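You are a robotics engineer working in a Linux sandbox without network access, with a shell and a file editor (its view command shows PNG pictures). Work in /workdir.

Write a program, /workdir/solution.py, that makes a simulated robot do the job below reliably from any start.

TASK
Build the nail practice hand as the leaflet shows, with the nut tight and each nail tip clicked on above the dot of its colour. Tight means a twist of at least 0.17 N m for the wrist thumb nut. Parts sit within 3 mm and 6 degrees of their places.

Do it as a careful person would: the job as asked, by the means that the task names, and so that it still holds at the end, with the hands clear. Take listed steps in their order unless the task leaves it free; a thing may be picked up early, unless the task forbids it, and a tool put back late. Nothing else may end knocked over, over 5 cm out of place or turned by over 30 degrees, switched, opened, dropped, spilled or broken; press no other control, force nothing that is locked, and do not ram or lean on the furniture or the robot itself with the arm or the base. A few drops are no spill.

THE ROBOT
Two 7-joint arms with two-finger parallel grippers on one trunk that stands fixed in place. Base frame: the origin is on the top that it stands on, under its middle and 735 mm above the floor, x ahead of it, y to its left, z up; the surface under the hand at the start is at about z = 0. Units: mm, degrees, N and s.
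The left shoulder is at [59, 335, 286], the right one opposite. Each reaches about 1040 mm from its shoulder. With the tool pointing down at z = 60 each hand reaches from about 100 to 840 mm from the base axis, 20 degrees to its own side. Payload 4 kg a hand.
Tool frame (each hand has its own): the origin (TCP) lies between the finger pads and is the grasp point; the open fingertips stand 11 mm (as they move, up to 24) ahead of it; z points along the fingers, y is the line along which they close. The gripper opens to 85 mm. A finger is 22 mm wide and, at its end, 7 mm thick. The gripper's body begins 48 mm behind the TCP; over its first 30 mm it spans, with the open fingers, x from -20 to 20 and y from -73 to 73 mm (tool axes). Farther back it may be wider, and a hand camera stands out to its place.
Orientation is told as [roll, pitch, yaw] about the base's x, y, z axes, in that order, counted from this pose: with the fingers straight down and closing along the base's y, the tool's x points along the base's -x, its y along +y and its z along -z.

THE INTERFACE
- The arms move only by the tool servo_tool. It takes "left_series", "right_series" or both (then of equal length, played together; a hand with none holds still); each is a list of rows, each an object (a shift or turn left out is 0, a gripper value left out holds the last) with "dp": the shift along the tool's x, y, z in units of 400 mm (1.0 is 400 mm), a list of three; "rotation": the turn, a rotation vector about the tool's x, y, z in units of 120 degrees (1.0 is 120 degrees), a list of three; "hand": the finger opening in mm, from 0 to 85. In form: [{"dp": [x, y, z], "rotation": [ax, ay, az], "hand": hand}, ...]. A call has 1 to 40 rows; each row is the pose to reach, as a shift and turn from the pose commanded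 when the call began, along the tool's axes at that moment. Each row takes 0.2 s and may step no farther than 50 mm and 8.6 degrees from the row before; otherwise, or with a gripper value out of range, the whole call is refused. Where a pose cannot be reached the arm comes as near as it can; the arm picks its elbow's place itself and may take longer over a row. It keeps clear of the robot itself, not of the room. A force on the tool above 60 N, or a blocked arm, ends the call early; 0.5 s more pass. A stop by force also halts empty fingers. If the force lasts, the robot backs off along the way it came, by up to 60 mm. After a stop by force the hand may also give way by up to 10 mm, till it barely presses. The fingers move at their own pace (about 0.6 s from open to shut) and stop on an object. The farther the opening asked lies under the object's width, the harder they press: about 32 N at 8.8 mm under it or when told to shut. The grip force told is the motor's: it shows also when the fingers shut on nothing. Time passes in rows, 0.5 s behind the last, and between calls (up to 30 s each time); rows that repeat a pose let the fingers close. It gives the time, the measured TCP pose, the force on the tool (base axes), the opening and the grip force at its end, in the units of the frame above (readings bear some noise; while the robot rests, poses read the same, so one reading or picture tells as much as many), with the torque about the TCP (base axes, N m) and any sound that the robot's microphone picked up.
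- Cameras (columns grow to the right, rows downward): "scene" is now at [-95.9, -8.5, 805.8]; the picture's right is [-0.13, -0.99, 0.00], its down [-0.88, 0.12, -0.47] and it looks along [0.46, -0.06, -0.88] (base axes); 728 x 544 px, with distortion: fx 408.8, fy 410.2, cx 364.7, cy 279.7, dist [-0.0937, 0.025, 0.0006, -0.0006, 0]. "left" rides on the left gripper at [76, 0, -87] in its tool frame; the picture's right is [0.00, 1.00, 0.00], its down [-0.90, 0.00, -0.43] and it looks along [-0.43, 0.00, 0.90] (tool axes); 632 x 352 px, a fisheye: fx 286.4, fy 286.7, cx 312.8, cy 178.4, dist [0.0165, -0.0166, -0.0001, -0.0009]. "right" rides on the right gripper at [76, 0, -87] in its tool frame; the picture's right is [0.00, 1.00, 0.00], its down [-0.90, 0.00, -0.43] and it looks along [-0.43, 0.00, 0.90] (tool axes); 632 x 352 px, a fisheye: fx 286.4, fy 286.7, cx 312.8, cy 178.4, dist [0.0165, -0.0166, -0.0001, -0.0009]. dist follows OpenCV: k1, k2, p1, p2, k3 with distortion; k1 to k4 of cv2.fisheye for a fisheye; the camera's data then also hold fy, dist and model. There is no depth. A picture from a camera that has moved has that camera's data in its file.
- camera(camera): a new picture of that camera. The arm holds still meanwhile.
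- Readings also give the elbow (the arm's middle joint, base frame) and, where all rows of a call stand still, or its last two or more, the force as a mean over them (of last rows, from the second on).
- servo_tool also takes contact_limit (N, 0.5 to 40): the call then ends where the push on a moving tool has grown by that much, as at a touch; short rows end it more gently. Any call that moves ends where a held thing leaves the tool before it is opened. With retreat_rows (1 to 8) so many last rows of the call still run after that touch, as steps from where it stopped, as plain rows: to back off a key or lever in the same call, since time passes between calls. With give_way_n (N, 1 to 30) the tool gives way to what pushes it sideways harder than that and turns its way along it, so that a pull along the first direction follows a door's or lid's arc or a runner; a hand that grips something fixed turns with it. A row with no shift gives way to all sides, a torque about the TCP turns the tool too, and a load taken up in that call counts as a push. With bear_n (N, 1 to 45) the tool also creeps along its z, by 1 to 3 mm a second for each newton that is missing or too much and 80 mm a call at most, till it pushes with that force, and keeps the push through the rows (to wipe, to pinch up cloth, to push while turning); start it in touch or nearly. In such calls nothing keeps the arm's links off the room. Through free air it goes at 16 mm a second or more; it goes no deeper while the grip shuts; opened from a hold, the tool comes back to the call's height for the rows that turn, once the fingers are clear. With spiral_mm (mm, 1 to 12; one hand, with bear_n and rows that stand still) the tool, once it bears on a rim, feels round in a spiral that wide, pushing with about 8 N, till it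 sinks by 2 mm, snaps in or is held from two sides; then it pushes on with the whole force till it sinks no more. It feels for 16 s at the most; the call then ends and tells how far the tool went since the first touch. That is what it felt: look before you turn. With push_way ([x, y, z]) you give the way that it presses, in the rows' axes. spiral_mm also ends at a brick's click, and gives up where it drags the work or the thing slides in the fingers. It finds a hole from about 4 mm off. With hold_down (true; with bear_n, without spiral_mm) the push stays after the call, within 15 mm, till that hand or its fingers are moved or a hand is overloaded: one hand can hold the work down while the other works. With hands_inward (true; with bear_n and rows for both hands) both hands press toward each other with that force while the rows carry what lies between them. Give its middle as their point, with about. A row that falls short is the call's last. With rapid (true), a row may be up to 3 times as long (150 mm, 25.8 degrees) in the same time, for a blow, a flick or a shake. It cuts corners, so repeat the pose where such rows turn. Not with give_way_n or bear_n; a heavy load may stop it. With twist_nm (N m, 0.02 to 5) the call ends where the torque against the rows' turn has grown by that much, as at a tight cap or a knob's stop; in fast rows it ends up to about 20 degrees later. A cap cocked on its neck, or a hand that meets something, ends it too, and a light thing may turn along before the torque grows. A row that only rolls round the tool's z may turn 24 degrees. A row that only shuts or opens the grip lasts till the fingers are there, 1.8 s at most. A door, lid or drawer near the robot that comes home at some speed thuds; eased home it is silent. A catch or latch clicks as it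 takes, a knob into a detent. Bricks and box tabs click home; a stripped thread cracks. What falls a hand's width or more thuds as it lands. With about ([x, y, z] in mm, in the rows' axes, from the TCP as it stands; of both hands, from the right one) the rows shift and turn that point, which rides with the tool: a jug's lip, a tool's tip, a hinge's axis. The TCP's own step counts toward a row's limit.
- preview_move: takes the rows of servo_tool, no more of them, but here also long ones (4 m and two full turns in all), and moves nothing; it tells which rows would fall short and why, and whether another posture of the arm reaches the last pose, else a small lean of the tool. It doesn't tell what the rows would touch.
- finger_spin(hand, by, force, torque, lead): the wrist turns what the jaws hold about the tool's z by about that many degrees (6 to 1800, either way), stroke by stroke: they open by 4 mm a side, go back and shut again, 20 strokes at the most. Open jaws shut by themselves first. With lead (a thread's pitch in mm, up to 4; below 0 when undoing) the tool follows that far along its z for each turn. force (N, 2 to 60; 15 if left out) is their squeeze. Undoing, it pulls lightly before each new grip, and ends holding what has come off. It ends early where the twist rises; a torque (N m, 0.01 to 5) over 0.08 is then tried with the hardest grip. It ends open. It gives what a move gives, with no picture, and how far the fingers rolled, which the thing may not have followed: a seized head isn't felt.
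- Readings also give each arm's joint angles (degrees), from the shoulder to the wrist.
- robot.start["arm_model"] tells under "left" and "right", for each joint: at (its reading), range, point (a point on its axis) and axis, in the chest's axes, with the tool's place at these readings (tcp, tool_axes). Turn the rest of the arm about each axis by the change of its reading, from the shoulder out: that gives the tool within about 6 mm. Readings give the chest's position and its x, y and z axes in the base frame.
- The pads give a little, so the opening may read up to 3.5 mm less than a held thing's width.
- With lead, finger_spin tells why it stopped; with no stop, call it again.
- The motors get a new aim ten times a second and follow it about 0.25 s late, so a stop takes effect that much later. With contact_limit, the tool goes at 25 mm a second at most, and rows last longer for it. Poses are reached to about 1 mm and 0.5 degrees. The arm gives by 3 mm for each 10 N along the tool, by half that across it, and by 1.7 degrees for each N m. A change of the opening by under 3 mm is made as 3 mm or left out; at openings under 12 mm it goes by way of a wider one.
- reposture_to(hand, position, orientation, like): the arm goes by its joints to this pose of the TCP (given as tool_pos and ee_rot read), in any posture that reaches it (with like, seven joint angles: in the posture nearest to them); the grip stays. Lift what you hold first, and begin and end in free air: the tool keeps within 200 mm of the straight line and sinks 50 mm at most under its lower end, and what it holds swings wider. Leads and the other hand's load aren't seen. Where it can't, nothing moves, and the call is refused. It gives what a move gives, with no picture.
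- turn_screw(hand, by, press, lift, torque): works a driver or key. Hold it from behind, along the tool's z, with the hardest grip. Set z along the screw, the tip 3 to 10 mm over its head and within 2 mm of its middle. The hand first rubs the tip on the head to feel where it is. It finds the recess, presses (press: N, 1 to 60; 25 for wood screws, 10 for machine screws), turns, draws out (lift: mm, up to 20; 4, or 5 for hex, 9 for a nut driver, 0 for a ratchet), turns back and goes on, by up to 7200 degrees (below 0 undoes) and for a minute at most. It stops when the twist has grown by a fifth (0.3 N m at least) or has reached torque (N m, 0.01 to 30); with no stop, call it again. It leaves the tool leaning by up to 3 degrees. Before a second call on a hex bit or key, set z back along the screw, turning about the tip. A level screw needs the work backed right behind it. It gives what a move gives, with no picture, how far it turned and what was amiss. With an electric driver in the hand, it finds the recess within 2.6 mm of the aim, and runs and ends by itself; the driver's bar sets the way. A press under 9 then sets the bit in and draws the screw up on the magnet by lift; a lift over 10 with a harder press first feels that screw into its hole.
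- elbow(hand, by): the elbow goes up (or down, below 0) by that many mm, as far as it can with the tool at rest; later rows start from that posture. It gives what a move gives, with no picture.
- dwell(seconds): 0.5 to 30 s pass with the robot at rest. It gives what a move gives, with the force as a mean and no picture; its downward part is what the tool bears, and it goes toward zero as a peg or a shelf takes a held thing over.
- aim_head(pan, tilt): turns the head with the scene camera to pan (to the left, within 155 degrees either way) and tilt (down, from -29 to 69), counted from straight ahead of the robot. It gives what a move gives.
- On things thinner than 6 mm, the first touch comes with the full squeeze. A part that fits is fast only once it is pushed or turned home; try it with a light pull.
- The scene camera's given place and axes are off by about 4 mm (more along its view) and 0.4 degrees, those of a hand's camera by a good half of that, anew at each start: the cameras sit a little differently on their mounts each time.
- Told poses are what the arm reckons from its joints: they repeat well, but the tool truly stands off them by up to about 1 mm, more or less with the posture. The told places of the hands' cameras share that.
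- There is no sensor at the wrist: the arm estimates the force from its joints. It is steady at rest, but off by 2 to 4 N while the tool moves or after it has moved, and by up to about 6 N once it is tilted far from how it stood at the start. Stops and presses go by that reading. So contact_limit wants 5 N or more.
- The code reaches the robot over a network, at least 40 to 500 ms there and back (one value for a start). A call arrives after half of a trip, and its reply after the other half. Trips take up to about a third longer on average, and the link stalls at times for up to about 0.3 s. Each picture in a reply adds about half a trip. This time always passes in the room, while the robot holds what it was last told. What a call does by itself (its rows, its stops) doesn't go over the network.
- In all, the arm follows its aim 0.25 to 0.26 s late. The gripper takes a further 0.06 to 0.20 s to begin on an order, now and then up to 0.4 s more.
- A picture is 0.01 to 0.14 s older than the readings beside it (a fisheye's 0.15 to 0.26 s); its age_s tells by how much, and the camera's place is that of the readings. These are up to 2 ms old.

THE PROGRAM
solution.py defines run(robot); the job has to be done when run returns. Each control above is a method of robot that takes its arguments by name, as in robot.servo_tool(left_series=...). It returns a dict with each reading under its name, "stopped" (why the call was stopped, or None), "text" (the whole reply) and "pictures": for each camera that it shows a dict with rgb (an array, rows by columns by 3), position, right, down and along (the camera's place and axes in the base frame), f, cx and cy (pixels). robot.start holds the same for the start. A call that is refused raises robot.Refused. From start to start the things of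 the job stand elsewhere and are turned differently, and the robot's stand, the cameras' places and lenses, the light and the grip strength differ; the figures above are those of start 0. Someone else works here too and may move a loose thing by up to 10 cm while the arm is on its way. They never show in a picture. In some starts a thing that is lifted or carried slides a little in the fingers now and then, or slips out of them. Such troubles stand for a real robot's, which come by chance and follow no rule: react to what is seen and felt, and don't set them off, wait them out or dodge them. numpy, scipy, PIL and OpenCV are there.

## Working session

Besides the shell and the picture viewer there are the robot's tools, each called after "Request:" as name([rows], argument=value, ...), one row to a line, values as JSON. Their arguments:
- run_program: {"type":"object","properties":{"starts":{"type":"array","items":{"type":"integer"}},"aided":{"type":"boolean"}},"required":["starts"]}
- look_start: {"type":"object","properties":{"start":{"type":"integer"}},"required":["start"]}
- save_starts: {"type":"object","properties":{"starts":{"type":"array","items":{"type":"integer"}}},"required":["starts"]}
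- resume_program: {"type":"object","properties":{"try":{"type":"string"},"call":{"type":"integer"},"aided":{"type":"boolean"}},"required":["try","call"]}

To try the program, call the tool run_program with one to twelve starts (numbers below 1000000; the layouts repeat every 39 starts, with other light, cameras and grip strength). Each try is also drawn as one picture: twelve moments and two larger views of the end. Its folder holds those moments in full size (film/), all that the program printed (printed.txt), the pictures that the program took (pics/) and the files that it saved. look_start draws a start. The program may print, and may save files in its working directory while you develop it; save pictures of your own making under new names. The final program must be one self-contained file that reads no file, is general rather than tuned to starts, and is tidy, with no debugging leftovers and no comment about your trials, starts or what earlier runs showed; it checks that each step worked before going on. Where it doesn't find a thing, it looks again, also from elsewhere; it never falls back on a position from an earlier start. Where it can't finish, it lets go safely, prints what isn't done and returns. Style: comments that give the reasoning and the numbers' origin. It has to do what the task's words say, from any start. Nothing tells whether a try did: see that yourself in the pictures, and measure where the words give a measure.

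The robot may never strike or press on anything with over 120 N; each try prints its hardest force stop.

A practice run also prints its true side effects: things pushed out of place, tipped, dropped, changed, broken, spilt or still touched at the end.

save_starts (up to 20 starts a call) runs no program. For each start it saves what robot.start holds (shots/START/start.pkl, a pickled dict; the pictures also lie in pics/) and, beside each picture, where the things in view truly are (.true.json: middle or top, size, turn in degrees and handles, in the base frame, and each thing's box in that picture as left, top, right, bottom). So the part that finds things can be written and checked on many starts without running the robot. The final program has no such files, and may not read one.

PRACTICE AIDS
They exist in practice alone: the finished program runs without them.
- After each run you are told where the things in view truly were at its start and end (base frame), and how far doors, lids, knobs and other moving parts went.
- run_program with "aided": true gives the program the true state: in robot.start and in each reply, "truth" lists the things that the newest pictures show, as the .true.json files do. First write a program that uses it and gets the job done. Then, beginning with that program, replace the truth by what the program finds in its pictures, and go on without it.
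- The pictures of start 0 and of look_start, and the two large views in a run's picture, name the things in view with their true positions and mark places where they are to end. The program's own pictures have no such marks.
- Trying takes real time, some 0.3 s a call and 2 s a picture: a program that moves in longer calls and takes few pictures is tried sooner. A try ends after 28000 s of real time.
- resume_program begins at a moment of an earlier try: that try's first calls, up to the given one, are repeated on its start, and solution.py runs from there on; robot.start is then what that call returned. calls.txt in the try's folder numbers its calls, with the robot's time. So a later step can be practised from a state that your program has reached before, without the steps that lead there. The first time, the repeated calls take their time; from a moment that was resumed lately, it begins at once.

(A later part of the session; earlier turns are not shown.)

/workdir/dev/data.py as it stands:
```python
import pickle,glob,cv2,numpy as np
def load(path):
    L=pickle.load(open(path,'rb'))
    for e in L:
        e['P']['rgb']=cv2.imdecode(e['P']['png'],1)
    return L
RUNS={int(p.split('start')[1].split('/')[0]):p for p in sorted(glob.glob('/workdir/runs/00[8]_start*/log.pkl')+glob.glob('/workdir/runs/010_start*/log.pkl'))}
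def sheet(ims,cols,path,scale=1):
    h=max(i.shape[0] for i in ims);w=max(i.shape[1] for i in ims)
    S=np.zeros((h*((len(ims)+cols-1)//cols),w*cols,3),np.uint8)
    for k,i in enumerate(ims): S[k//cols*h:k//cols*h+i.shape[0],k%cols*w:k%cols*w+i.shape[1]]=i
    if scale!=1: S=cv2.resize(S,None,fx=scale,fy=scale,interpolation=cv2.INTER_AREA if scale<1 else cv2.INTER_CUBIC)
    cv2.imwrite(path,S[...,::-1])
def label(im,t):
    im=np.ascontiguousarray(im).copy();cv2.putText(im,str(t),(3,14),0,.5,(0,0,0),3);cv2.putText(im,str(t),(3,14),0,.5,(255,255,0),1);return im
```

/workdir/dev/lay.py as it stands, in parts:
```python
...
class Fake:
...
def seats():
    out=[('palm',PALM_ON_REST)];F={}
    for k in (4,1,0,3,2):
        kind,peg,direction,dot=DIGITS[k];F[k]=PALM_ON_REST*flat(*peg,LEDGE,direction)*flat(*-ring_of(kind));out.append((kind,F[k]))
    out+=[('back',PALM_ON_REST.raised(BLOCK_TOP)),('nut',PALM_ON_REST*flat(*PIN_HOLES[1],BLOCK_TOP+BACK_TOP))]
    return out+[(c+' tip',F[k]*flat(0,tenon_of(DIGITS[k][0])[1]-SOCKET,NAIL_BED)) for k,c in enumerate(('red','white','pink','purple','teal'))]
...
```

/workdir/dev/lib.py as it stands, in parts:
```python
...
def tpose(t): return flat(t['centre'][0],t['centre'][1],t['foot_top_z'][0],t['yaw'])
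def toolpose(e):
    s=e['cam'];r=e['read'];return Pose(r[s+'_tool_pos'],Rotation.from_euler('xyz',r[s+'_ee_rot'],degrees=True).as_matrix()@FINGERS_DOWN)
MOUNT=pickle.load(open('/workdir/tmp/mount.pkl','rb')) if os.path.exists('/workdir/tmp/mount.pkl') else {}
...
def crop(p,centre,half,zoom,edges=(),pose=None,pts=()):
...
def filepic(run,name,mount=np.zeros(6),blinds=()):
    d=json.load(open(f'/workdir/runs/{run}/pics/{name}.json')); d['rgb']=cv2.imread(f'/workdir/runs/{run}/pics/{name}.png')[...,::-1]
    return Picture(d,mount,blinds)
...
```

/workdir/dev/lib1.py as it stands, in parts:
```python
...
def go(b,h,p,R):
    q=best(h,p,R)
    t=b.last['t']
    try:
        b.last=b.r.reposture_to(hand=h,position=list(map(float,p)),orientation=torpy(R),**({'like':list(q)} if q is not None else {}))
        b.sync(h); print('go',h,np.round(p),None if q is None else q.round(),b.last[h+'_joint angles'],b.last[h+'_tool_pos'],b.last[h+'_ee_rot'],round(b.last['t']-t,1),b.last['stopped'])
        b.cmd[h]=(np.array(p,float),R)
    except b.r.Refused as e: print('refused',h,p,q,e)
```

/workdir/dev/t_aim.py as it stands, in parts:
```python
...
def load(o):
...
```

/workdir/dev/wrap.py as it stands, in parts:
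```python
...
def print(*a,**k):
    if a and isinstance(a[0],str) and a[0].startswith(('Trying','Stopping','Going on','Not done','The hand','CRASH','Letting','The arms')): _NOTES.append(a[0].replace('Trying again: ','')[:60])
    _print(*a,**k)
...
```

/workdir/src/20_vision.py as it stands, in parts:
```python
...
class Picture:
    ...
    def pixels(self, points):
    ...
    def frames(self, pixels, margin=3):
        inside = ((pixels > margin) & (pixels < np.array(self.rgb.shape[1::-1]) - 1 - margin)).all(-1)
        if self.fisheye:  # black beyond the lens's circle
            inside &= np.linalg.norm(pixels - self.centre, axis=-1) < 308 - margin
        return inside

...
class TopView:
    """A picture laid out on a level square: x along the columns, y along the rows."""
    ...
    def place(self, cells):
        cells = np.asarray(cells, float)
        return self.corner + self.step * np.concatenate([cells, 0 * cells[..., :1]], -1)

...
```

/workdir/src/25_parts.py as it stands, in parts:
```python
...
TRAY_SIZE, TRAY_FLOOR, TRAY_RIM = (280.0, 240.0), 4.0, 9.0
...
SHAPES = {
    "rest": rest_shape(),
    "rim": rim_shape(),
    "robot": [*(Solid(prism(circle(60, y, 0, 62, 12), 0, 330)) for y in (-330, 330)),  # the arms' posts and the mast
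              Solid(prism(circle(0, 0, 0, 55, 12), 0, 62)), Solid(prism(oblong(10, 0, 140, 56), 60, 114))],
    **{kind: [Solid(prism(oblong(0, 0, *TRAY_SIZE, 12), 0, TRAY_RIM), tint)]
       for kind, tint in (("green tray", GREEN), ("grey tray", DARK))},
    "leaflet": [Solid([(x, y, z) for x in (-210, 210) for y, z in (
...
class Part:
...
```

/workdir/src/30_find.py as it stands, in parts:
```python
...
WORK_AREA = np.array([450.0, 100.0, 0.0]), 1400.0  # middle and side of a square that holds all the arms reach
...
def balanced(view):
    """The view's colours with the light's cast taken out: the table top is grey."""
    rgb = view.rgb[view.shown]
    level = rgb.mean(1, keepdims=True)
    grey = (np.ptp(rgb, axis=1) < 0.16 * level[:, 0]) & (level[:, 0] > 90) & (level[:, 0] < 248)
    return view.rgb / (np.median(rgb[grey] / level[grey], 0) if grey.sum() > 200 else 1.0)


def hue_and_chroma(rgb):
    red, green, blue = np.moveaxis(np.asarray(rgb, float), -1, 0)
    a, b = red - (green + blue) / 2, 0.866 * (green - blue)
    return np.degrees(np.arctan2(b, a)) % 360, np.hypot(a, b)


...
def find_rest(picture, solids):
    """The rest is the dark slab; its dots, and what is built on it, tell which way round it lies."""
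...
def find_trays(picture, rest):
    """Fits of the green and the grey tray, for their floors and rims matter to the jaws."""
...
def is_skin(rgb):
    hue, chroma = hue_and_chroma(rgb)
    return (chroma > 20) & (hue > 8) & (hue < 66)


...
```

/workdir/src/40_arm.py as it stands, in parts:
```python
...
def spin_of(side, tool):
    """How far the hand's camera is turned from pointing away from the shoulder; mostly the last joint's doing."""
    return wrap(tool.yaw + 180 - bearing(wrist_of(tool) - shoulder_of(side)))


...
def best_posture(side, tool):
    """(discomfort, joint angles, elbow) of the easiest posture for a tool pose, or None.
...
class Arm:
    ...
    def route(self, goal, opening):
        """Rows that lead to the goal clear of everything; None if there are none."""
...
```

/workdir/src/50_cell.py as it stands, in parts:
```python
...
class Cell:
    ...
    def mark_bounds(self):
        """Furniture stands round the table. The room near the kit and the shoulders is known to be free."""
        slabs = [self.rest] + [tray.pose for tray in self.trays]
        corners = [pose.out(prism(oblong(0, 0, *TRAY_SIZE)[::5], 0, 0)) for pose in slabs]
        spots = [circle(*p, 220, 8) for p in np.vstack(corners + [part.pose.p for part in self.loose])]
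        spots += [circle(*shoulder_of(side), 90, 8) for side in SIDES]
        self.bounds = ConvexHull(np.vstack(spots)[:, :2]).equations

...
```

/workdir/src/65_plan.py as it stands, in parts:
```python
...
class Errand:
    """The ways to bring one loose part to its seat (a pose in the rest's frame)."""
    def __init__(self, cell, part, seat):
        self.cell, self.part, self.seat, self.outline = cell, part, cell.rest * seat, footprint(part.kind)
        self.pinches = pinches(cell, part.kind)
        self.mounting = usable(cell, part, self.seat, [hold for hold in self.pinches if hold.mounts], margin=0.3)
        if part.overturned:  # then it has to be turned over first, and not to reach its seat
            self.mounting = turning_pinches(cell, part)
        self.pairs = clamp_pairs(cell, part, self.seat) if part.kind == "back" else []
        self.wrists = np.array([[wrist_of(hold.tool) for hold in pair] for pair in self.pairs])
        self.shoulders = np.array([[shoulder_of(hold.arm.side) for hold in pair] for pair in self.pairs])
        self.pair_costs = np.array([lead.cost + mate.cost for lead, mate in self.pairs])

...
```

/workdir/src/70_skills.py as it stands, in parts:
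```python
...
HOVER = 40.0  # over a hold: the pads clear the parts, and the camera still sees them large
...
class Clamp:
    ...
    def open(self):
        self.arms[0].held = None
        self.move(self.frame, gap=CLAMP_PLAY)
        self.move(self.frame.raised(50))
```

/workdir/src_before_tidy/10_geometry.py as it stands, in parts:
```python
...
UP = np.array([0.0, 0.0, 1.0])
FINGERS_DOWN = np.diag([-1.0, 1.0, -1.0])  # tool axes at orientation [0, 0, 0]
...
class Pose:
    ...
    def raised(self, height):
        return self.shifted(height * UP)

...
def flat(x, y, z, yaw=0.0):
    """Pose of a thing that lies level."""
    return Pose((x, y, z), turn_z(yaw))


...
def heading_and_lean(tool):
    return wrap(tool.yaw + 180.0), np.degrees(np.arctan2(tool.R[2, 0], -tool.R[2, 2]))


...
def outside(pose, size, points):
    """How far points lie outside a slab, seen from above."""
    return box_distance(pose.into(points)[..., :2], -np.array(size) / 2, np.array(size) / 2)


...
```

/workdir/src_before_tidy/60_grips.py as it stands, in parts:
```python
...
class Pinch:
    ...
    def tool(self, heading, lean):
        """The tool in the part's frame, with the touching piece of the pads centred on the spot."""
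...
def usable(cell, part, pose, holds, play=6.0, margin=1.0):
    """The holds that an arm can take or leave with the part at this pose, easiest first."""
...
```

```bash
cd /workdir/dev; export OMP_NUM_THREADS=1 OPENBLAS_NUM_THREADS=1; cat > _a.py <<'E'
from lib import *
seen={}
for f in sorted(glob.glob('/workdir/runs/0*_start*/pics/000_scene.json')):
    run=f.split('/')[3]; seen[int(run.split('start')[1])]=run
for s,run in sorted(seen.items()):
    fs=sorted(glob.glob(f'/workdir/runs/{run}/pics/*_scene.json'))
    name=os.path.basename(fs[min(1,len(fs)-1)])[:-5]
    p=filepic(run,name)
    view = TopView(p, WORK_AREA[0] + 6 * UP, WORK_AREA[1], 3.0)
    level=view.rgb.mean(2); hue,ch=hue_and_chroma(balanced(view))
    P=view.place(np.indices(hue.shape).T)
    out=f'{s:3d} '
    tj=glob.glob(f'/workdir/shots/{s%39}/pics/*scene.true.json')
    if tj:
        T=json.load(open(tj[0])); T=T if isinstance(T,list) else T.get('things',T)
        poses={t['name']:tpose(t) for t in T if 'tray' in t['name'] and 'parts' in t['name']}
    else:
        r=find_rest(p,SHAPES['rest']); poses={k:v.pose for k,v in find_trays(p,r.pose).items()}
    for k,pose in sorted(poses.items(), key=lambda kv: kv[0][:4] not in ('gree','palm')):
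        m=(outside(pose,TRAY_SIZE,P)<-12)&view.shown&~is_skin(balanced(view))
        if m.sum()>50: out+=f"| {k[:4]} h {np.percentile(hue[m],[25,50,75]).round()} c {np.percentile(ch[m],[25,50,75]).round()} l {np.median(level[m]):.0f} "
    print(out,flush=True)
E
timeout 500 python3 _a.py > ../tmp/trayhue.txt 2>&1 &
cd /workdir; grep -n -E "^ *(37[0-9]|38[0-9]|39[0-9]) " runs/060_start26/calls.txt | cut -c1-150 | head -5; wc -l runs/060_start26/calls.txt; tail -5 runs/060_start26/calls.txt | cut -c1-200; cat dev/lay.py; ls runs/060_start26 runs/060_start31/film
```

```text
370:370 923.6 s servo_tool
371:371 926.9 s servo_tool
372:372 928.1 s servo_tool
373:373 928.5 s camera
374:374 941.1 s servo_tool
477 runs/060_start26/calls.txt
473 1236.7 s servo_tool
474 1237.0 s camera
475 1243.0 s servo_tool
476 1244.5 s servo_tool
477 1245.8 s servo_tool
from lib import *
import json,time
KIND={'palm piece':'palm','hand back piece':'back','wrist thumb nut':'nut','practice thumb':'thumb','practice finger':'finger','practice long finger':'long finger','practice little finger':'little finger',**{c+' nail tip':c+' tip' for c in('red','pink','purple','teal','white')}}
def things(n):
    T=[]
    for f in sorted(glob.glob(f'/workdir/shots/{n}/pics/*.true.json')):
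        j=json.load(open(f))
        for t in (j if isinstance(j,list) else j['things']):
            if not any(t['name']==u['name'] and t['centre']==u['centre'] for u in T): T.append(t)
    if n in RUNS:
        for e in pickle.load(open(RUNS[n],'rb')):
            for t in e['truth']:
                if sum(u['name']==t['name'] for u in T)<(2 if t['name']=='practice finger' else 1) and not any(t['name']==u['name'] and np.linalg.norm(np.subtract(t['centre'],u['centre']))<20 for u in T): T.append(t)
    return T
class Fake:
    def __init__(s,n): s.start=pickle.load(open(f'/workdir/shots/{n}/start.pkl','rb'))
def layout(n):
    cell=Cell(Fake(n));T=things(n);first=lambda k:[tpose(t) for t in T if t['name']==k][0]
    cell.leaflet=first('practice hand leaflet');cell.rest=first('practice hand rest')
    C=pickle.load(open('/workdir/tmp/trays.pkl','rb')) if os.path.exists('/workdir/tmp/trays.pkl') else {}
    if n not in C:
        C[n]=[(k,*t.pose.p[:2],t.pose.yaw) for k,t in find_trays(Picture(cell.robot.start['pictures']['scene']),cell.rest).items()];pickle.dump(C,open('/workdir/tmp/trays.pkl','wb'))
    cell.trays=[Part(k,flat(x,y,0,a)) for k,x,y,a in C[n]]
    for tray,name in zip(cell.trays,('palm parts tray','finger parts tray')):
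        if any(t['name']==name for t in T): tray.pose=first(name);tray.true=True
    cell.loose=[Part(KIND[t['name']],tpose(t)) for t in T if t['name'] in KIND];cell.mark_bounds()
    return cell
def seats():
    out=[('palm',PALM_ON_REST)];F={}
    for k in (4,1,0,3,2):
        kind,peg,direction,dot=DIGITS[k];F[k]=PALM_ON_REST*flat(*peg,LEDGE,direction)*flat(*-ring_of(kind));out.append((kind,F[k]))
    out+=[('back',PALM_ON_REST.raised(BLOCK_TOP)),('nut',PALM_ON_REST*flat(*PIN_HOLES[1],BLOCK_TOP+BACK_TOP))]
    return out+[(c+' tip',F[k]*flat(0,tenon_of(DIGITS[k][0])[1]-SOCKET,NAIL_BED)) for k,c in enumerate(('red','white','pink','purple','teal'))]
if __name__=='__main__':
  for n in range(26):
    cell=layout(n);msg=[];t0=time.time()
    for kind,seat in seats():
        c=[p for p in cell.loose if p.kind==kind]
        if not c: msg.append(kind+':?');cell.built.append(Part(kind,seat));continue
        part=c[0]
        if kind!='back':
            H=holds_at(cell,part,part.pose);D=holds_at(cell,part,cell.rest*seat,[h for h in H if h.grip.mounts and (kind!='nut' or abs(heading_and_lean(h.tool)[1])<1)])
            if not H: msg.append(f'{kind}:NONE{part.pose.p[:2].round()}')
            elif not D: msg.append(f'{kind}:stage')
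            elif D[0].cost>9: msg.append(f'{kind}:{D[0].cost:.0f}')
        cell.loose.remove(part);part.pose=seat;cell.built.append(part)
    print(n,[(t.pose.p[:2].round().tolist(),round(t.pose.yaw),hasattr(t,'true')) for t in cell.trays[:1]],msg,round(time.time()-t0,1))
runs/060_start26:
calls.txt
film
film.png
pics
printed.txt
solution.py

runs/060_start31/film:
00_0s.png
01_40s.png
02_87s.png
03_143s.png
04_240s.png
05_346s.png
06_521s.png
07_737s.png
08_900s.png
09_1068s.png
10_1309s.png
11_1513s.png
```

```bash
cd /workdir/dev; export OMP_NUM_THREADS=1 OPENBLAS_NUM_THREADS=1; cat > _b.py <<'E'
from lay import *
import time
def lay26():
    cell=Cell(Fake(0))
    cell.leaflet=flat(666,232,0,-92);cell.rest=flat(350,194,0,98)
    cell.trays=[Part('green tray',flat(393,525,0,-89)),Part('grey tray',flat(382,-86,0,90))]
    cell.loose=[Part('nut',flat(218,368,0,0))];cell.mark_bounds()
    cell.built=[Part(k,p) for k,p in seats()[:7]]
    return cell
def put(cell,arm,tool):
    po=best_posture(arm.side,tool);r=dict(cell.readings)
    r[arm.side+'_tool_pos']=tool.p;r[arm.side+'_ee_rot']=Rotation.from_matrix(tool.R@FINGERS_DOWN).as_euler('xyz',degrees=True);r[arm.side+'_joint angles']=po[1];r[arm.side+'_elbow']=po[2]
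    cell.readings=r;arm.aim=tool
if __name__=='__main__':
    cell=lay26()
    for a in cell.arms: put(cell,a,a.parking)
    part=cell.loose[0];e=Errand(cell,part,seats()[7][1])
    for nm,H in (('mounting',e.mounting),('pinches',e.pinches)):
        U=usable(cell,part,part.pose,H,margin=2)
        print(nm,len(U))
        for h in U[:14]:
            t=(part.pose*h.tool).raised(HOVER);t0=time.time()
            r=h.arm.route(t,38) if nm=='mounting' or h.arm.side=='left' else 'skip'
            print(h.arm.side,np.round(heading_and_lean(t)),t.p.round(),round(h.cost,1),'spin',round(spin_of(h.arm.side,t)),best_posture(h.arm.side,t)[1].round(),r and len(r),round(time.time()-t0,1),flush=True)
E
timeout 300 python3 _b.py; cat ../tmp/trayhue.txt | cut -c1-140 | head -70
```

```text
mounting 16
right [90.  0.] [218. 368.  67.] 5.3 spin 13 [ 75.  74. -16.  22.  15.  85.   9.] 37 0.1
right [120.   0.] [218. 368.  67.] 5.3 spin 43 [ 75.  74. -16.  22.  15.  85.  39.] 46 0.1
right [-60.   0.] [218. 368.  67.] 5.3 spin -137 [  75.   74.  -16.   22.   15.   85. -141.] 59 0.2
right [-30.   0.] [218. 368.  67.] 5.3 spin -107 [  75.   74.  -16.   22.   15.   85. -111.] 56 0.2
right [0. 0.] [218. 368.  67.] 5.3 spin -77 [ 75.  74. -16.  22.  15.  85. -81.] 51 0.2
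right [30.  0.] [218. 368.  67.] 5.3 spin -47 [ 75.  74. -16.  22.  15.  85. -51.] 48 0.2
right [60.  0.] [218. 368.  67.] 5.3 spin -17 [ 75.  74. -16.  22.  15.  85. -21.] 46 0.2
right [90.  0.] [218. 368.  70.] 9.0 spin 13 [ 75.  73. -16.  22.  15.  85.   9.] 37 0.1
right [120.   0.] [218. 368.  70.] 9.0 spin 43 [ 75.  73. -16.  22.  15.  85.  39.] 47 0.1
right [-60.   0.] [218. 368.  70.] 9.0 spin -137 [  75.   73.  -16.   22.   15.   85. -141.] 59 0.2
right [-30.   0.] [218. 368.  70.] 9.0 spin -107 [  75.   73.  -16.   22.   15.   85. -111.] 56 0.2
right [0. 0.] [218. 368.  70.] 9.0 spin -77 [ 75.  73. -16.  22.  15.  85. -81.] 51 0.2
right [30.  0.] [218. 368.  70.] 9.0 spin -47 [ 75.  73. -16.  22.  15.  85. -51.] 48 0.2
right [60.  0.] [218. 368.  70.] 9.0 spin -17 [ 75.  73. -16.  22.  15.  85. -21.] 46 0.2
pinches 132
right [120.  10.] [219. 366.  68.] 2.6 spin 46 [ 69.  64. -17.  45.   9.  65.  42.] 4 0.0
right [-60. -10.] [219. 366.  68.] 2.6 spin -134 [  69.   64.  -17.   45.    9.   65. -138.] 4 0.0
right [90. 10.] [218. 366.  68.] 3.6 spin 14 [ 70.  62. -17.  50.  15.  60.   7.] 4 0.0
right [-30. -10.] [220. 367.  68.] 3.9 spin -103 [  69.   70.  -16.   32.    5.   76. -106.] 4 0.0
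right [120.  20.] [220. 364.  69.] 4.2 spin 50 [ 63.  60. -17.  59.  -0.  50.  50.] 4 0.0
right [-60. -20.] [220. 364.  69.] 4.2 spin -130 [  63.   60.  -17.   59.   -0.   50. -130.] 4 0.0
right [150.  20.] [222. 366.  69.] 4.7 spin 82 [ 64.  68. -16.  38.  -5.  71.  82.] 4 0.0
right [-30. -20.] [222. 366.  69.] 4.7 spin -98 [ 64.  68. -16.  38.  -5.  71. -98.] 4 0.0
right [90.  0.] [218. 368.  67.] 5.1 spin 13 [ 75.  74. -16.  22.  15.  85.   9.] 4 0.0
right [120.   0.] [218. 368.  67.] 5.1 spin 43 [ 75.  74. -16.  22.  15.  85.  39.] 4 0.0
right [-60.   0.] [218. 368.  67.] 5.1 spin -137 [  75.   74.  -16.   22.   15.   85. -141.] 4 0.0
right [-30.   0.] [218. 368.  67.] 5.1 spin -107 [  75.   74.  -16.   22.   15.   85. -111.] 4 0.0
right [0. 0.] [218. 368.  67.] 5.1 spin -77 [ 75.  74. -16.  22.  15.  85. -81.] 4 0.0
right [30.  0.] [218. 368.  67.] 5.1 spin -47 [ 75.  74. -16.  22.  15.  85. -51.] 4 0.0
  1 | fing h [200. 208. 218.] c [2. 3. 5.] l 149 
  3 | fing h [199. 205. 214.] c [4. 5. 5.] l 134 
  5 | fing h [129. 185. 200.] c [1. 2. 3.] l 169 
  7 | fing h [ 96. 162. 189.] c [1. 2. 3.] l 144 
 15 
 21 | fing h [177. 197. 210.] c [1. 2. 3.] l 158 
 22 | fing h [199. 207. 216.] c [3. 4. 5.] l 159 
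 23 | fing h [ 61. 142. 194.] c [1. 2. 3.] l 146 
 24 | fing h [195. 203. 212.] c [4. 5. 6.] l 142 
 26 | gree h [136. 145. 151.] c [27. 32. 33.] l 204 | grey h [28. 49. 87.] c [2. 3. 5.] l 151 
 27 | gree h [109. 113. 114.] c [34. 37. 39.] l 187 | grey h [207. 217. 231.] c [3. 4. 5.] l 194 
```

View /workdir/runs/060_start26/film.png

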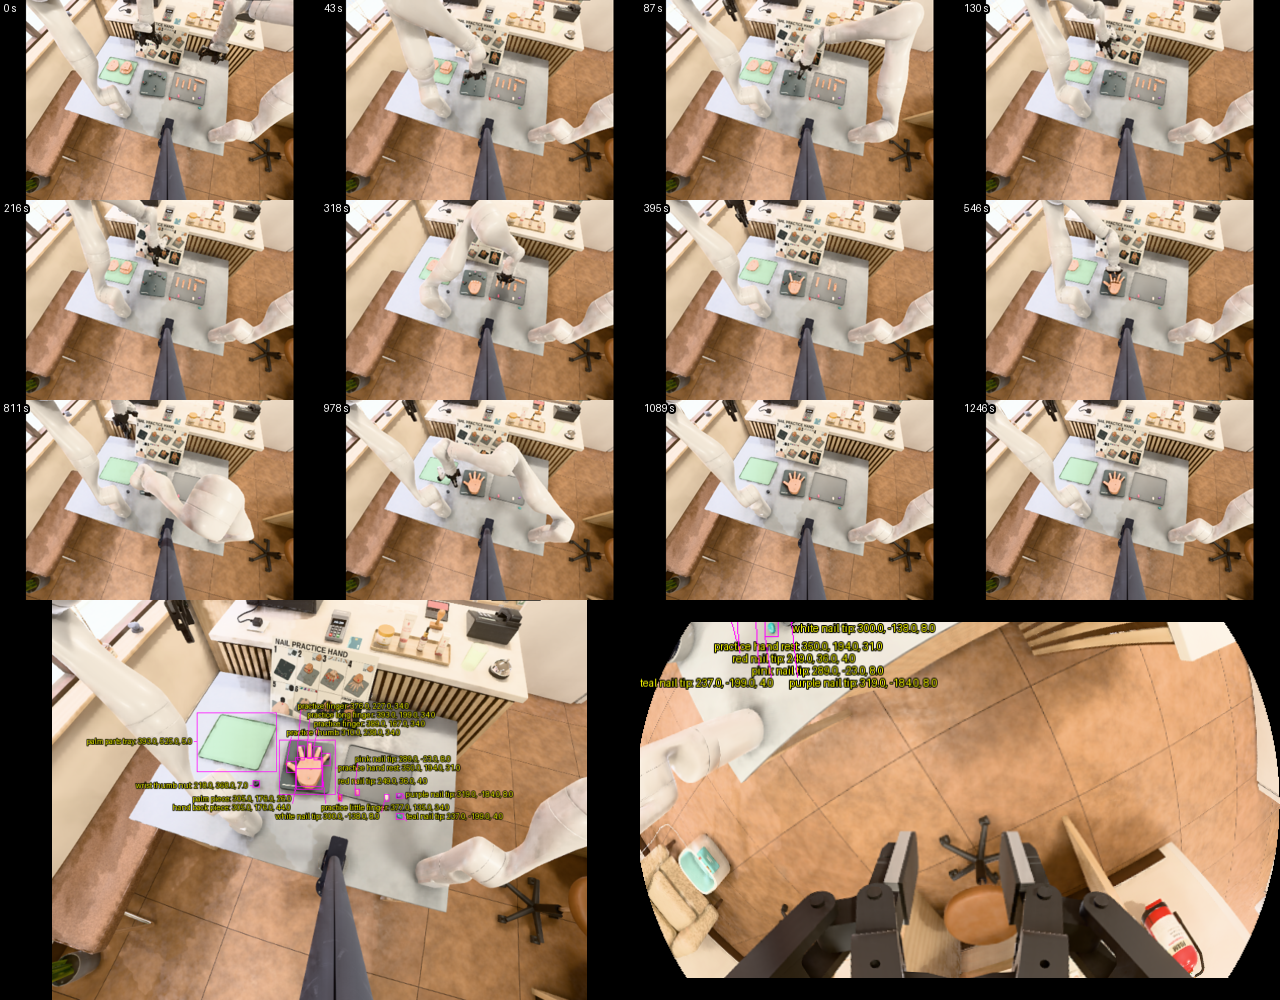

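```bash
cd /workdir; sed -n 372,430p runs/060_start26/calls.txt | awk '{printf "%s:%s:%s  ", $1,$2,substr($4,1,5)}'; echo; cd dev; cat > _c.py <<'E'
from lib import *
for f in sorted(glob.glob('/workdir/runs/060_start26/pics/*.json')):
    n=os.path.basename(f)[:-5]
    if 365<int(n[:3])<440:
        d=json.load(open(f)); R=np.array([d['right'],d['down'],d['along']])
        print(n,np.round(d['position']),np.round(d['along'],2),np.round(d['right'],2))
E
python3 _c.py; cat ../tmp/trayhue.txt | tail -n +12| cut -c1-140 | head -70
```

```text
372:928.1:servo  373:928.5:camer  374:941.1:servo  375:942.4:servo  376:942.8:camer  377:945.5:servo  378:946.7:servo  379:947.1:camer  380:951.4:servo  381:952.6:servo  382:952.9:camer  383:955.2:servo  384:956.4:servo  385:956.8:camer  386:963.9:servo  387:965.3:servo  388:966.6:servo  389:970.8:servo  390:974.5:servo  391:976.2:servo  392:977.6:servo  393:978.1:camer  394:994.7:servo  395:996.4:servo  396:998.1:servo  397:999.8:servo  398:1004.5:servo  399:1006.8:servo  400:1008.8:servo  401:1009.1:camer  402:1022.2:servo  403:1023.4:servo  404:1023.8:camer  405:1026.4:servo  406:1027.7:servo  407:1028.1:camer  408:1032.4:servo  409:1033.7:servo  410:1034.0:camer  411:1036.4:servo  412:1037.6:servo  413:1038.0:camer  414:1044.0:servo  415:1045.5:servo  416:1046.7:servo  417:1051.6:servo  418:1053.5:servo  419:1055.2:servo  420:1057.6:servo  421:1059.2:servo  422:1060.5:servo  423:1061.0:camer  424:1077.2:servo  425:1078.8:servo  426:1080.5:servo  427:1084.6:servo  428:1087.2:servo  429:1088.5:servo  430:1088.9:camer  
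367_right [276. 170. 200.] [-0.14  0.   -0.99] [ 0.06 -1.   -0.01]
368_right [276. 170. 200.] [-0.14  0.   -0.99] [ 0.06 -1.   -0.01]
370_right [276. 170. 189.] [-0.14  0.   -0.99] [ 0.06 -1.   -0.01]
371_right [276. 170. 189.] [-0.14  0.   -0.99] [ 0.06 -1.   -0.01]
373_right [276. 170. 176.] [-0.14  0.   -0.99] [ 0.06 -1.   -0.01]
376_right [270. 167. 227.] [-0.12  0.01 -0.99] [ 0.05 -1.   -0.01]
384_right [220. 368. 178.] [-0.03 -0.43 -0.9 ] [ 1.   -0.07 -0.  ]
391_scene [-106.   15.  799.] [ 0.35  0.1  -0.93] [ 0.27 -0.96  0.  ]
394_left [350. 194. 243.] [ 0.01  0.01 -1.  ] [-1.    0.   -0.01]
397_left [275. 166. 210.] [ 0.12  0.21 -0.97] [-0.87  0.5   0.  ]
400_left [255. 366. 190.] [ 0.12  0.2  -0.97] [-0.86  0.5  -0.  ]
403_left [185. 371. 190.] [ 0.01  0.01 -1.  ] [-0.87  0.5  -0.  ]
412_right [219. 367. 178.] [ 0.07 -0.42 -0.9 ] [0.99 0.17 0.  ]
419_scene [-106.   15.  799.] [ 0.35  0.1  -0.93] [ 0.27 -0.96  0.  ]
422_left [351. 194. 244.] [-0.    0.01 -1.  ] [-1. -0.  0.]
425_left [274. 167. 210.] [ 0.12  0.2  -0.97] [-0.86  0.5  -0.  ]
428_left [253. 374. 190.] [ 0.12  0.2  -0.97] [-0.87  0.5  -0.01]
431_left [184. 363. 190.] [ 0.01  0.01 -1.  ] [-0.86  0.5  -0.  ]
 28 | gree h [114. 117. 119.] c [27. 29. 31.] l 137 | grey h [202. 213. 226.] c [4. 5. 6.] l 142 
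 29 | gree h [105. 111. 113.] c [31. 33. 34.] l 199 | grey h [113. 163. 181.] c [1. 2. 3.] l 140 
```

```bash
cd /workdir/dev; export OMP_NUM_THREADS=1 OPENBLAS_NUM_THREADS=1; cat > _c.py <<'E'
from lib import *
ims=[]
for f in sorted(glob.glob('/workdir/runs/060_start31/pics/*.json')):
    n=os.path.basename(f)[:-5]
    if 'scene' in n or int(n[:3])<150: continue
    p=filepic('060_start31',n); c=np.array([288,257,32.])
    d=np.linalg.norm(p.camera.p-c)
    if d<200 and p.frames(p.pixels(c[None]))[0]: ims.append(label(crop(p,c,70,250),f'{n} {d:.0f}'))
print(len(ims)); sheet(ims[:30],6,'/workdir/tmp/s31.png')
E
python3 _c.py; cat ../tmp/trayhue.txt | tail -n +14| cut -c1-140 | head -70; sed -n 1,75p ../src/25_parts.py
```

```text
37
 30 | gree h [ 64. 221. 244.] c [2. 3. 9.] l 160 | grey h [ 37.  64. 176.] c [1. 2. 3.] l 151 
 31 | gree h [145. 151. 159.] c [30. 36. 38.] l 210 | grey h [30. 44. 63.] c [3. 4. 5.] l 151 
 32 | gree h [134. 143. 146.] c [31. 36. 37.] l 215 | grey h [ 26.  65. 168.] c [1. 2. 3.] l 150 
 33 | gree h [103. 118. 120.] c [29. 33. 36.] l 191 | grey h [198. 204. 209.] c [4. 5. 6.] l 170 
 34 | gree h [116. 123. 127.] c [33. 36. 38.] l 218 | grey h [181. 210. 235.] c [1. 2. 3.] l 187 
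 35 | gree h [100. 116. 119.] c [27. 32. 34.] l 180 | grey h [ 27.  64. 180.] c [1. 2. 4.] l 159 
 36 | gree h [104. 108. 111.] c [31. 33. 35.] l 199 | grey h [185. 198. 209.] c [4. 5. 6.] l 133 
 37 | gree h [122. 128. 131.] c [31. 35. 36.] l 199 | grey h [199. 206. 212.] c [3. 4. 5.] l 165 
 39 | fing h [110. 176. 202.] c [1. 2. 3.] l 146 
 40 | fing h [23. 32. 59.] c [1. 3. 5.] l 190 
 41 | fing h [173. 188. 202.] c [2. 3. 4.] l 138 
 42 | fing h [187. 207. 229.] c [2. 3. 4.] l 131 
 43 
 44 | fing h [191. 213. 241.] c [2. 3. 4.] l 197 
 45 | fing h [195. 202. 210.] c [3. 4. 5.] l 118 
 46 | fing h [ 28.  59. 140.] c [1. 2. 3.] l 163 
 47 | fing h [ 54.  84. 124.] c [1. 2. 2.] l 157 
 48 | fing h [144. 178. 193.] c [2. 2. 4.] l 126 
 49 | fing h [117. 193. 209.] c [1. 2. 3.] l 157 
 50 | fing h [207. 212. 217.] c [4. 5. 5.] l 136 
 51 | fing h [ 75. 179. 196.] c [1. 2. 3.] l 169 
 52 
 53 
 54 
 55 | fing h [ 23. 186. 227.] c [1. 1. 2.] l 187 
 56 | fing h [190. 199. 208.] c [3. 4. 5.] l 146 
 57 
 58 | fing h [ 61. 129. 177.] c [1. 2. 2.] l 140 
 59 | fing h [196. 206. 217.] c [2. 3. 4.] l 164 
 60 | fing h [34. 43. 52.] c [3. 4. 5.] l 165 
 62 | fing h [185. 194. 203.] c [2. 3. 3.] l 129 
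 63 | fing h [164. 187. 205.] c [2. 3. 4.] l 132 
 78 | fing h [200. 208. 218.] c [4. 6. 7.] l 140 
 79 | fing h [28. 49. 92.] c [2. 3. 4.] l 154 
 80 | fing h [179. 193. 205.] c [2. 3. 4.] l 126 
 81 | fing h [200. 207. 215.] c [3. 4. 5.] l 142 
 82 
 83 | fing h [189. 205. 220.] c [2. 3. 4.] l 179 
 84 | fing h [206. 212. 219.] c [5. 6. 7.] l 132 
 85 | fing h [153. 197. 224.] c [1. 2. 3.] l 158 
 86 | fing h [187. 202. 215.] c [2. 3. 4.] l 159 
 87 | fing h [ 29. 198. 252.] c [1. 1. 2.] l 189 
 88 | fing h [212. 216. 221.] c [6. 7. 8.] l 156 
 89 | fing h [ 53. 134. 180.] c [1. 2. 2.] l 151 
 91 
 93 
 95 | fing h [189. 195. 200.] c [4. 5. 5.] l 160 


# --------------------------------------------------------------------------
# The kit, as measured in calibrated pictures. Each frame has its origin under the part's middle;
# fingers and nail tips point along -y.
# --------------------------------------------------------------------------
SKIN, HOLE, WHITE = (1.07, -0.43, -0.43), (-0.3, -0.1, 0.0), (-0.4, 0.0, 0.7)
DARK, GREEN = (-0.1, -0.3, -0.1), (-0.6, 1.0, -0.4)

HAND_OUTLINE = np.array([
    (21.8, 52.9), (9.8, 59.0), (-14.1, 59.1), (-21.9, 57.3), (-29.8, 50.5), (-34.0, 41.8), (-38.6, 28.6),
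    (-46.0, 0.1), (-48.4, -24.8), (-48.3, -40.7), (-44.7, -46.5), (-40.0, -49.8), (-20.1, -55.8), (6.9, -59.2),
    (29.9, -54.5), (36.1, -48.3), (43.3, -28.3), (49.8, -2.0), (47.9, 9.0), (39.2, 26.6), (29.4, 42.5)])
BLOCK_OUTLINE = np.vstack([HAND_OUTLINE[:8], [(-48.6, -25.8), (26.9, -25.8), (26.9, 46.6)]])
PIN_HOLES = np.array([(-8.2, -6.8), (-4.2, 33.1)])  # in palm and back alike; the second takes the stud
LEDGE, BLOCK_TOP, BACK_TOP = 12.0, 24.0, 12.0  # the fingers lie on the palm's ledge, the back on its block
PEG_TOP, RING_TOP, NAIL_BED, TENON_TOP, FINGER_AXIS = 23.5, 10.0, 10.5, 12.0, 8.0
RING_FROM_END, TENON_FROM_END, SOCKET = 8.2, 12.6, 3.8  # the socket lies off the tip's middle, to its blunt end

FINGER_SIZES = {"thumb": (71.0, 21.7), "finger": (89.1, 17.6), "long finger": (103.1, 17.8),
                "little finger": (75.0, 15.4)}
# From the thumb to the little finger: kind, peg on the palm, direction, dot on the rest.
DIGITS = [("thumb", (38.7, 0.1), 55.9, (85.7, 6.8)), ("finger", (26.7, -44.9), 20.9, (46.7, -81.4)),
          ("long finger", (5.7, -48.9), 5.9, (4.6, -104.7)), ("finger", (-16.3, -45.9), -9.1, (-42.1, -87.1)),
          ("little finger", (-38.3, -38.8), -26.1, (-83.0, -59.6))]
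# Middle and spread of each colour's hue under all sorts of light; white has none.
HUES = {"red": (1.5, 7.5), "pink": (329.0, 25.0), "purple": (279.0, 25.0), "teal": (176.0, 20.0)}
TIPS = [f"{colour} tip" for colour in (*HUES, "white")]
LARGE = ["palm", "back"]
KIT = ["palm", *(kind for kind, *_ in DIGITS), "back", "nut", *TIPS]

REST_SIZE, REST_TOP, GUIDE_TOP, STUD_TOP = (196.0, 232.0), 14.0, 47.0, 62.0
PALM_ON_REST = flat(-11.7, 46.5, REST_TOP)
TRAY_SIZE, TRAY_FLOOR, TRAY_RIM = (280.0, 240.0), 4.0, 9.0

# The leaflet stands like an easel. Its print, in brightness 0 to 9, in squares of 20 mm from the top down:
LEAFLET_PRINT = """777777777777777999998 899757998778998799987 998999999999999999897 832369766897677986787
                   511268555785557866667 643487656887669866688 899978888999999988888 899757999999999856558
                   999999888996555525328 985799676673324635328 777887555875438622217 877778887999999622337"""
LEAFLET_FOOT, LEAFLET_SLOPE, LEAFLET_TOP = -96.0, 0.64, 265.0


def ring_of(kind):
    return np.array([0.0, FINGER_SIZES[kind][0] / 2 - RING_FROM_END, 0.0])


def tenon_of(kind):
    return np.array([0.0, TENON_FROM_END - FINGER_SIZES[kind][0] / 2, 0.0])


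def rolled(pose, angle):
    """A small part's pose after rolling about a line along its y."""
    return pose * Pose(FINGER_AXIS * UP, turn_y(angle)) * flat(0, 0, -FINGER_AXIS)


def finger_shape(kind):
    length, width = FINGER_SIZES[kind]
    ring, tenon, end = ring_of(kind)[1], tenon_of(kind)[1], -length / 2

    def section(y, breadth, height):
        return [(side * across * breadth / 2, y, up * height) for side in (1, -1)
                for across, up in ((0.87, 0.0), (1.0, 0.57), (0.68, 0.85), (0.25, 1.0))]

    knuckles = ring - 12.5 - 0.15 * length, ring + 14.2 - 0.56 * length
    return [Solid(prism(circle(0, ring, 0, 9.2), 0, RING_TOP), SKIN),
            Solid(section(ring - 6, 12.3 + 0.16 * width, 10.3) + section(knuckles[0], width, 16.3)
                  + section(knuckles[1], 0.98 * width, 16.5) + section(end + 18, 0.91 * width, 11.3), SKIN),
            Solid(section(end + 18, 0.91 * width, 11.0) + section(end + 7, 0.86 * width, NAIL_BED)
                  + section(end + 2, 0.7 * width, 9.0) + section(end, 0.43 * width, 6.5), SKIN),
            *(Solid(circle(0, ring, z, 3.3), HOLE, 2.0) for z in (0, RING_TOP)),
            Solid(prism(oblong(0, tenon, 5.1, 8.1), TENON_TOP - 0.5, TENON_TOP), WHITE, 2.0)]


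def tip_shape(tint):
    """An egg, blunt toward the knuckle, with upright sides under a dome."""
```

View /workdir/tmp/s31.png

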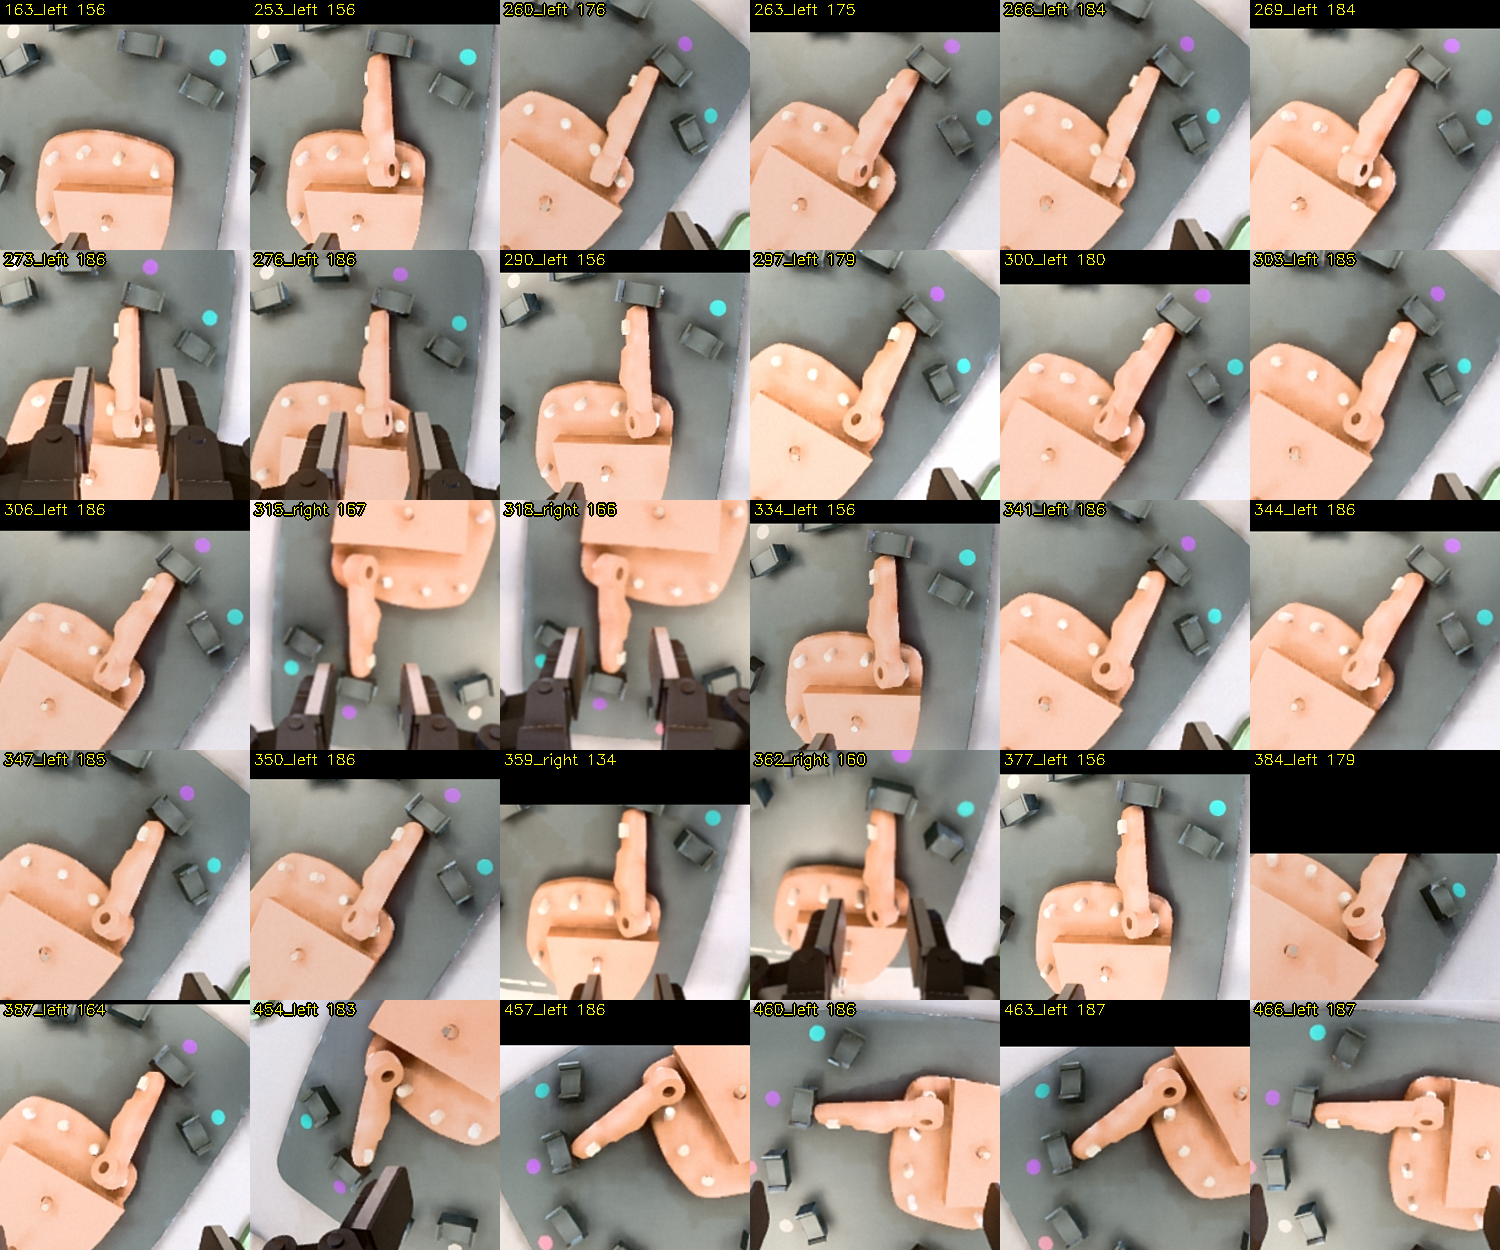

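```bash
cd /workdir/dev; pkill -f _a.py; export OMP_NUM_THREADS=1 OPENBLAS_NUM_THREADS=1; cat > _c.py <<'E'
from lib import *
for run,lo,hi in (('060_start31',160,252),):
  ims=[]
  for f in sorted(glob.glob(f'/workdir/runs/{run}/pics/*.json')):
    n=os.path.basename(f)[:-5]
    if 'scene' in n or not lo<int(n[:3])<hi: continue
    d=json.load(open(f)); im=cv2.imread(f[:-4]+'png')[...,::-1]
    ims.append(label(im[:,130:500],f"{n} {np.round(d['position'])}"))
  print(len(ims)); sheet(ims[:30],6,'/workdir/tmp/s31.png',0.7)
E
python3 _c.py; sed -n 75,173p ../src/25_parts.py | grep -n -A32 "^class Part"
```

```text
15
50:class Part:
51-    kind: str
52-    pose: Pose  # in the base frame; of a held part in the tool's
53-    score: float = 1.0  # how well it matched when it was last seen
54-    either_way: bool = True  # a nail tip's ends are nearly alike, so a closer look may turn it round
55-    askew: bool = False  # it has fallen, and doesn't lie flat on the ground as the kit's parts do
56-    roll: float = 0.0  # of a fallen finger, tip or nut about its y axis; the pose leaves this out
57-    upside_down: bool = False  # of a tip or the nut, whose outline is then the same
58-
59-    @property
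60-    def overturned(self):
61-        return self.upside_down or abs(self.roll) > 45
62-
63-    @property
64-    def on_side(self):
65-        return 45 < abs(self.roll) < 135
66-
67-    def lie_askew(self, pose):
68-        self.askew, self.roll, on_rim = True, 0.0, self.kind == "nut" and pose.tilt > 60
69-        if on_rim:  # the nut is round, so any way that it has tipped over is a roll
70-            pose *= flat(0, 0, 0, bearing(-pose.R[2]))
71-        if on_rim or self.kind in (*FINGER_SIZES, *TIPS):
72-            self.roll = np.degrees(np.arctan2(-pose.R[2, 0], pose.R[2, 2]))
73-        self.pose = rolled(pose, -self.roll)
74-
75-
76-@dataclass(eq=False)
77-class Seat:
78-    """A part's place on the hand."""
79-    kind: str
80-    pose: Pose  # in the rest's frame
81-    base: "Seat"  # the part that carries it; None for the rest's own pins
82-    focus: np.ndarray  # the points that have to be in sight for fitting it, in the part's frame
```

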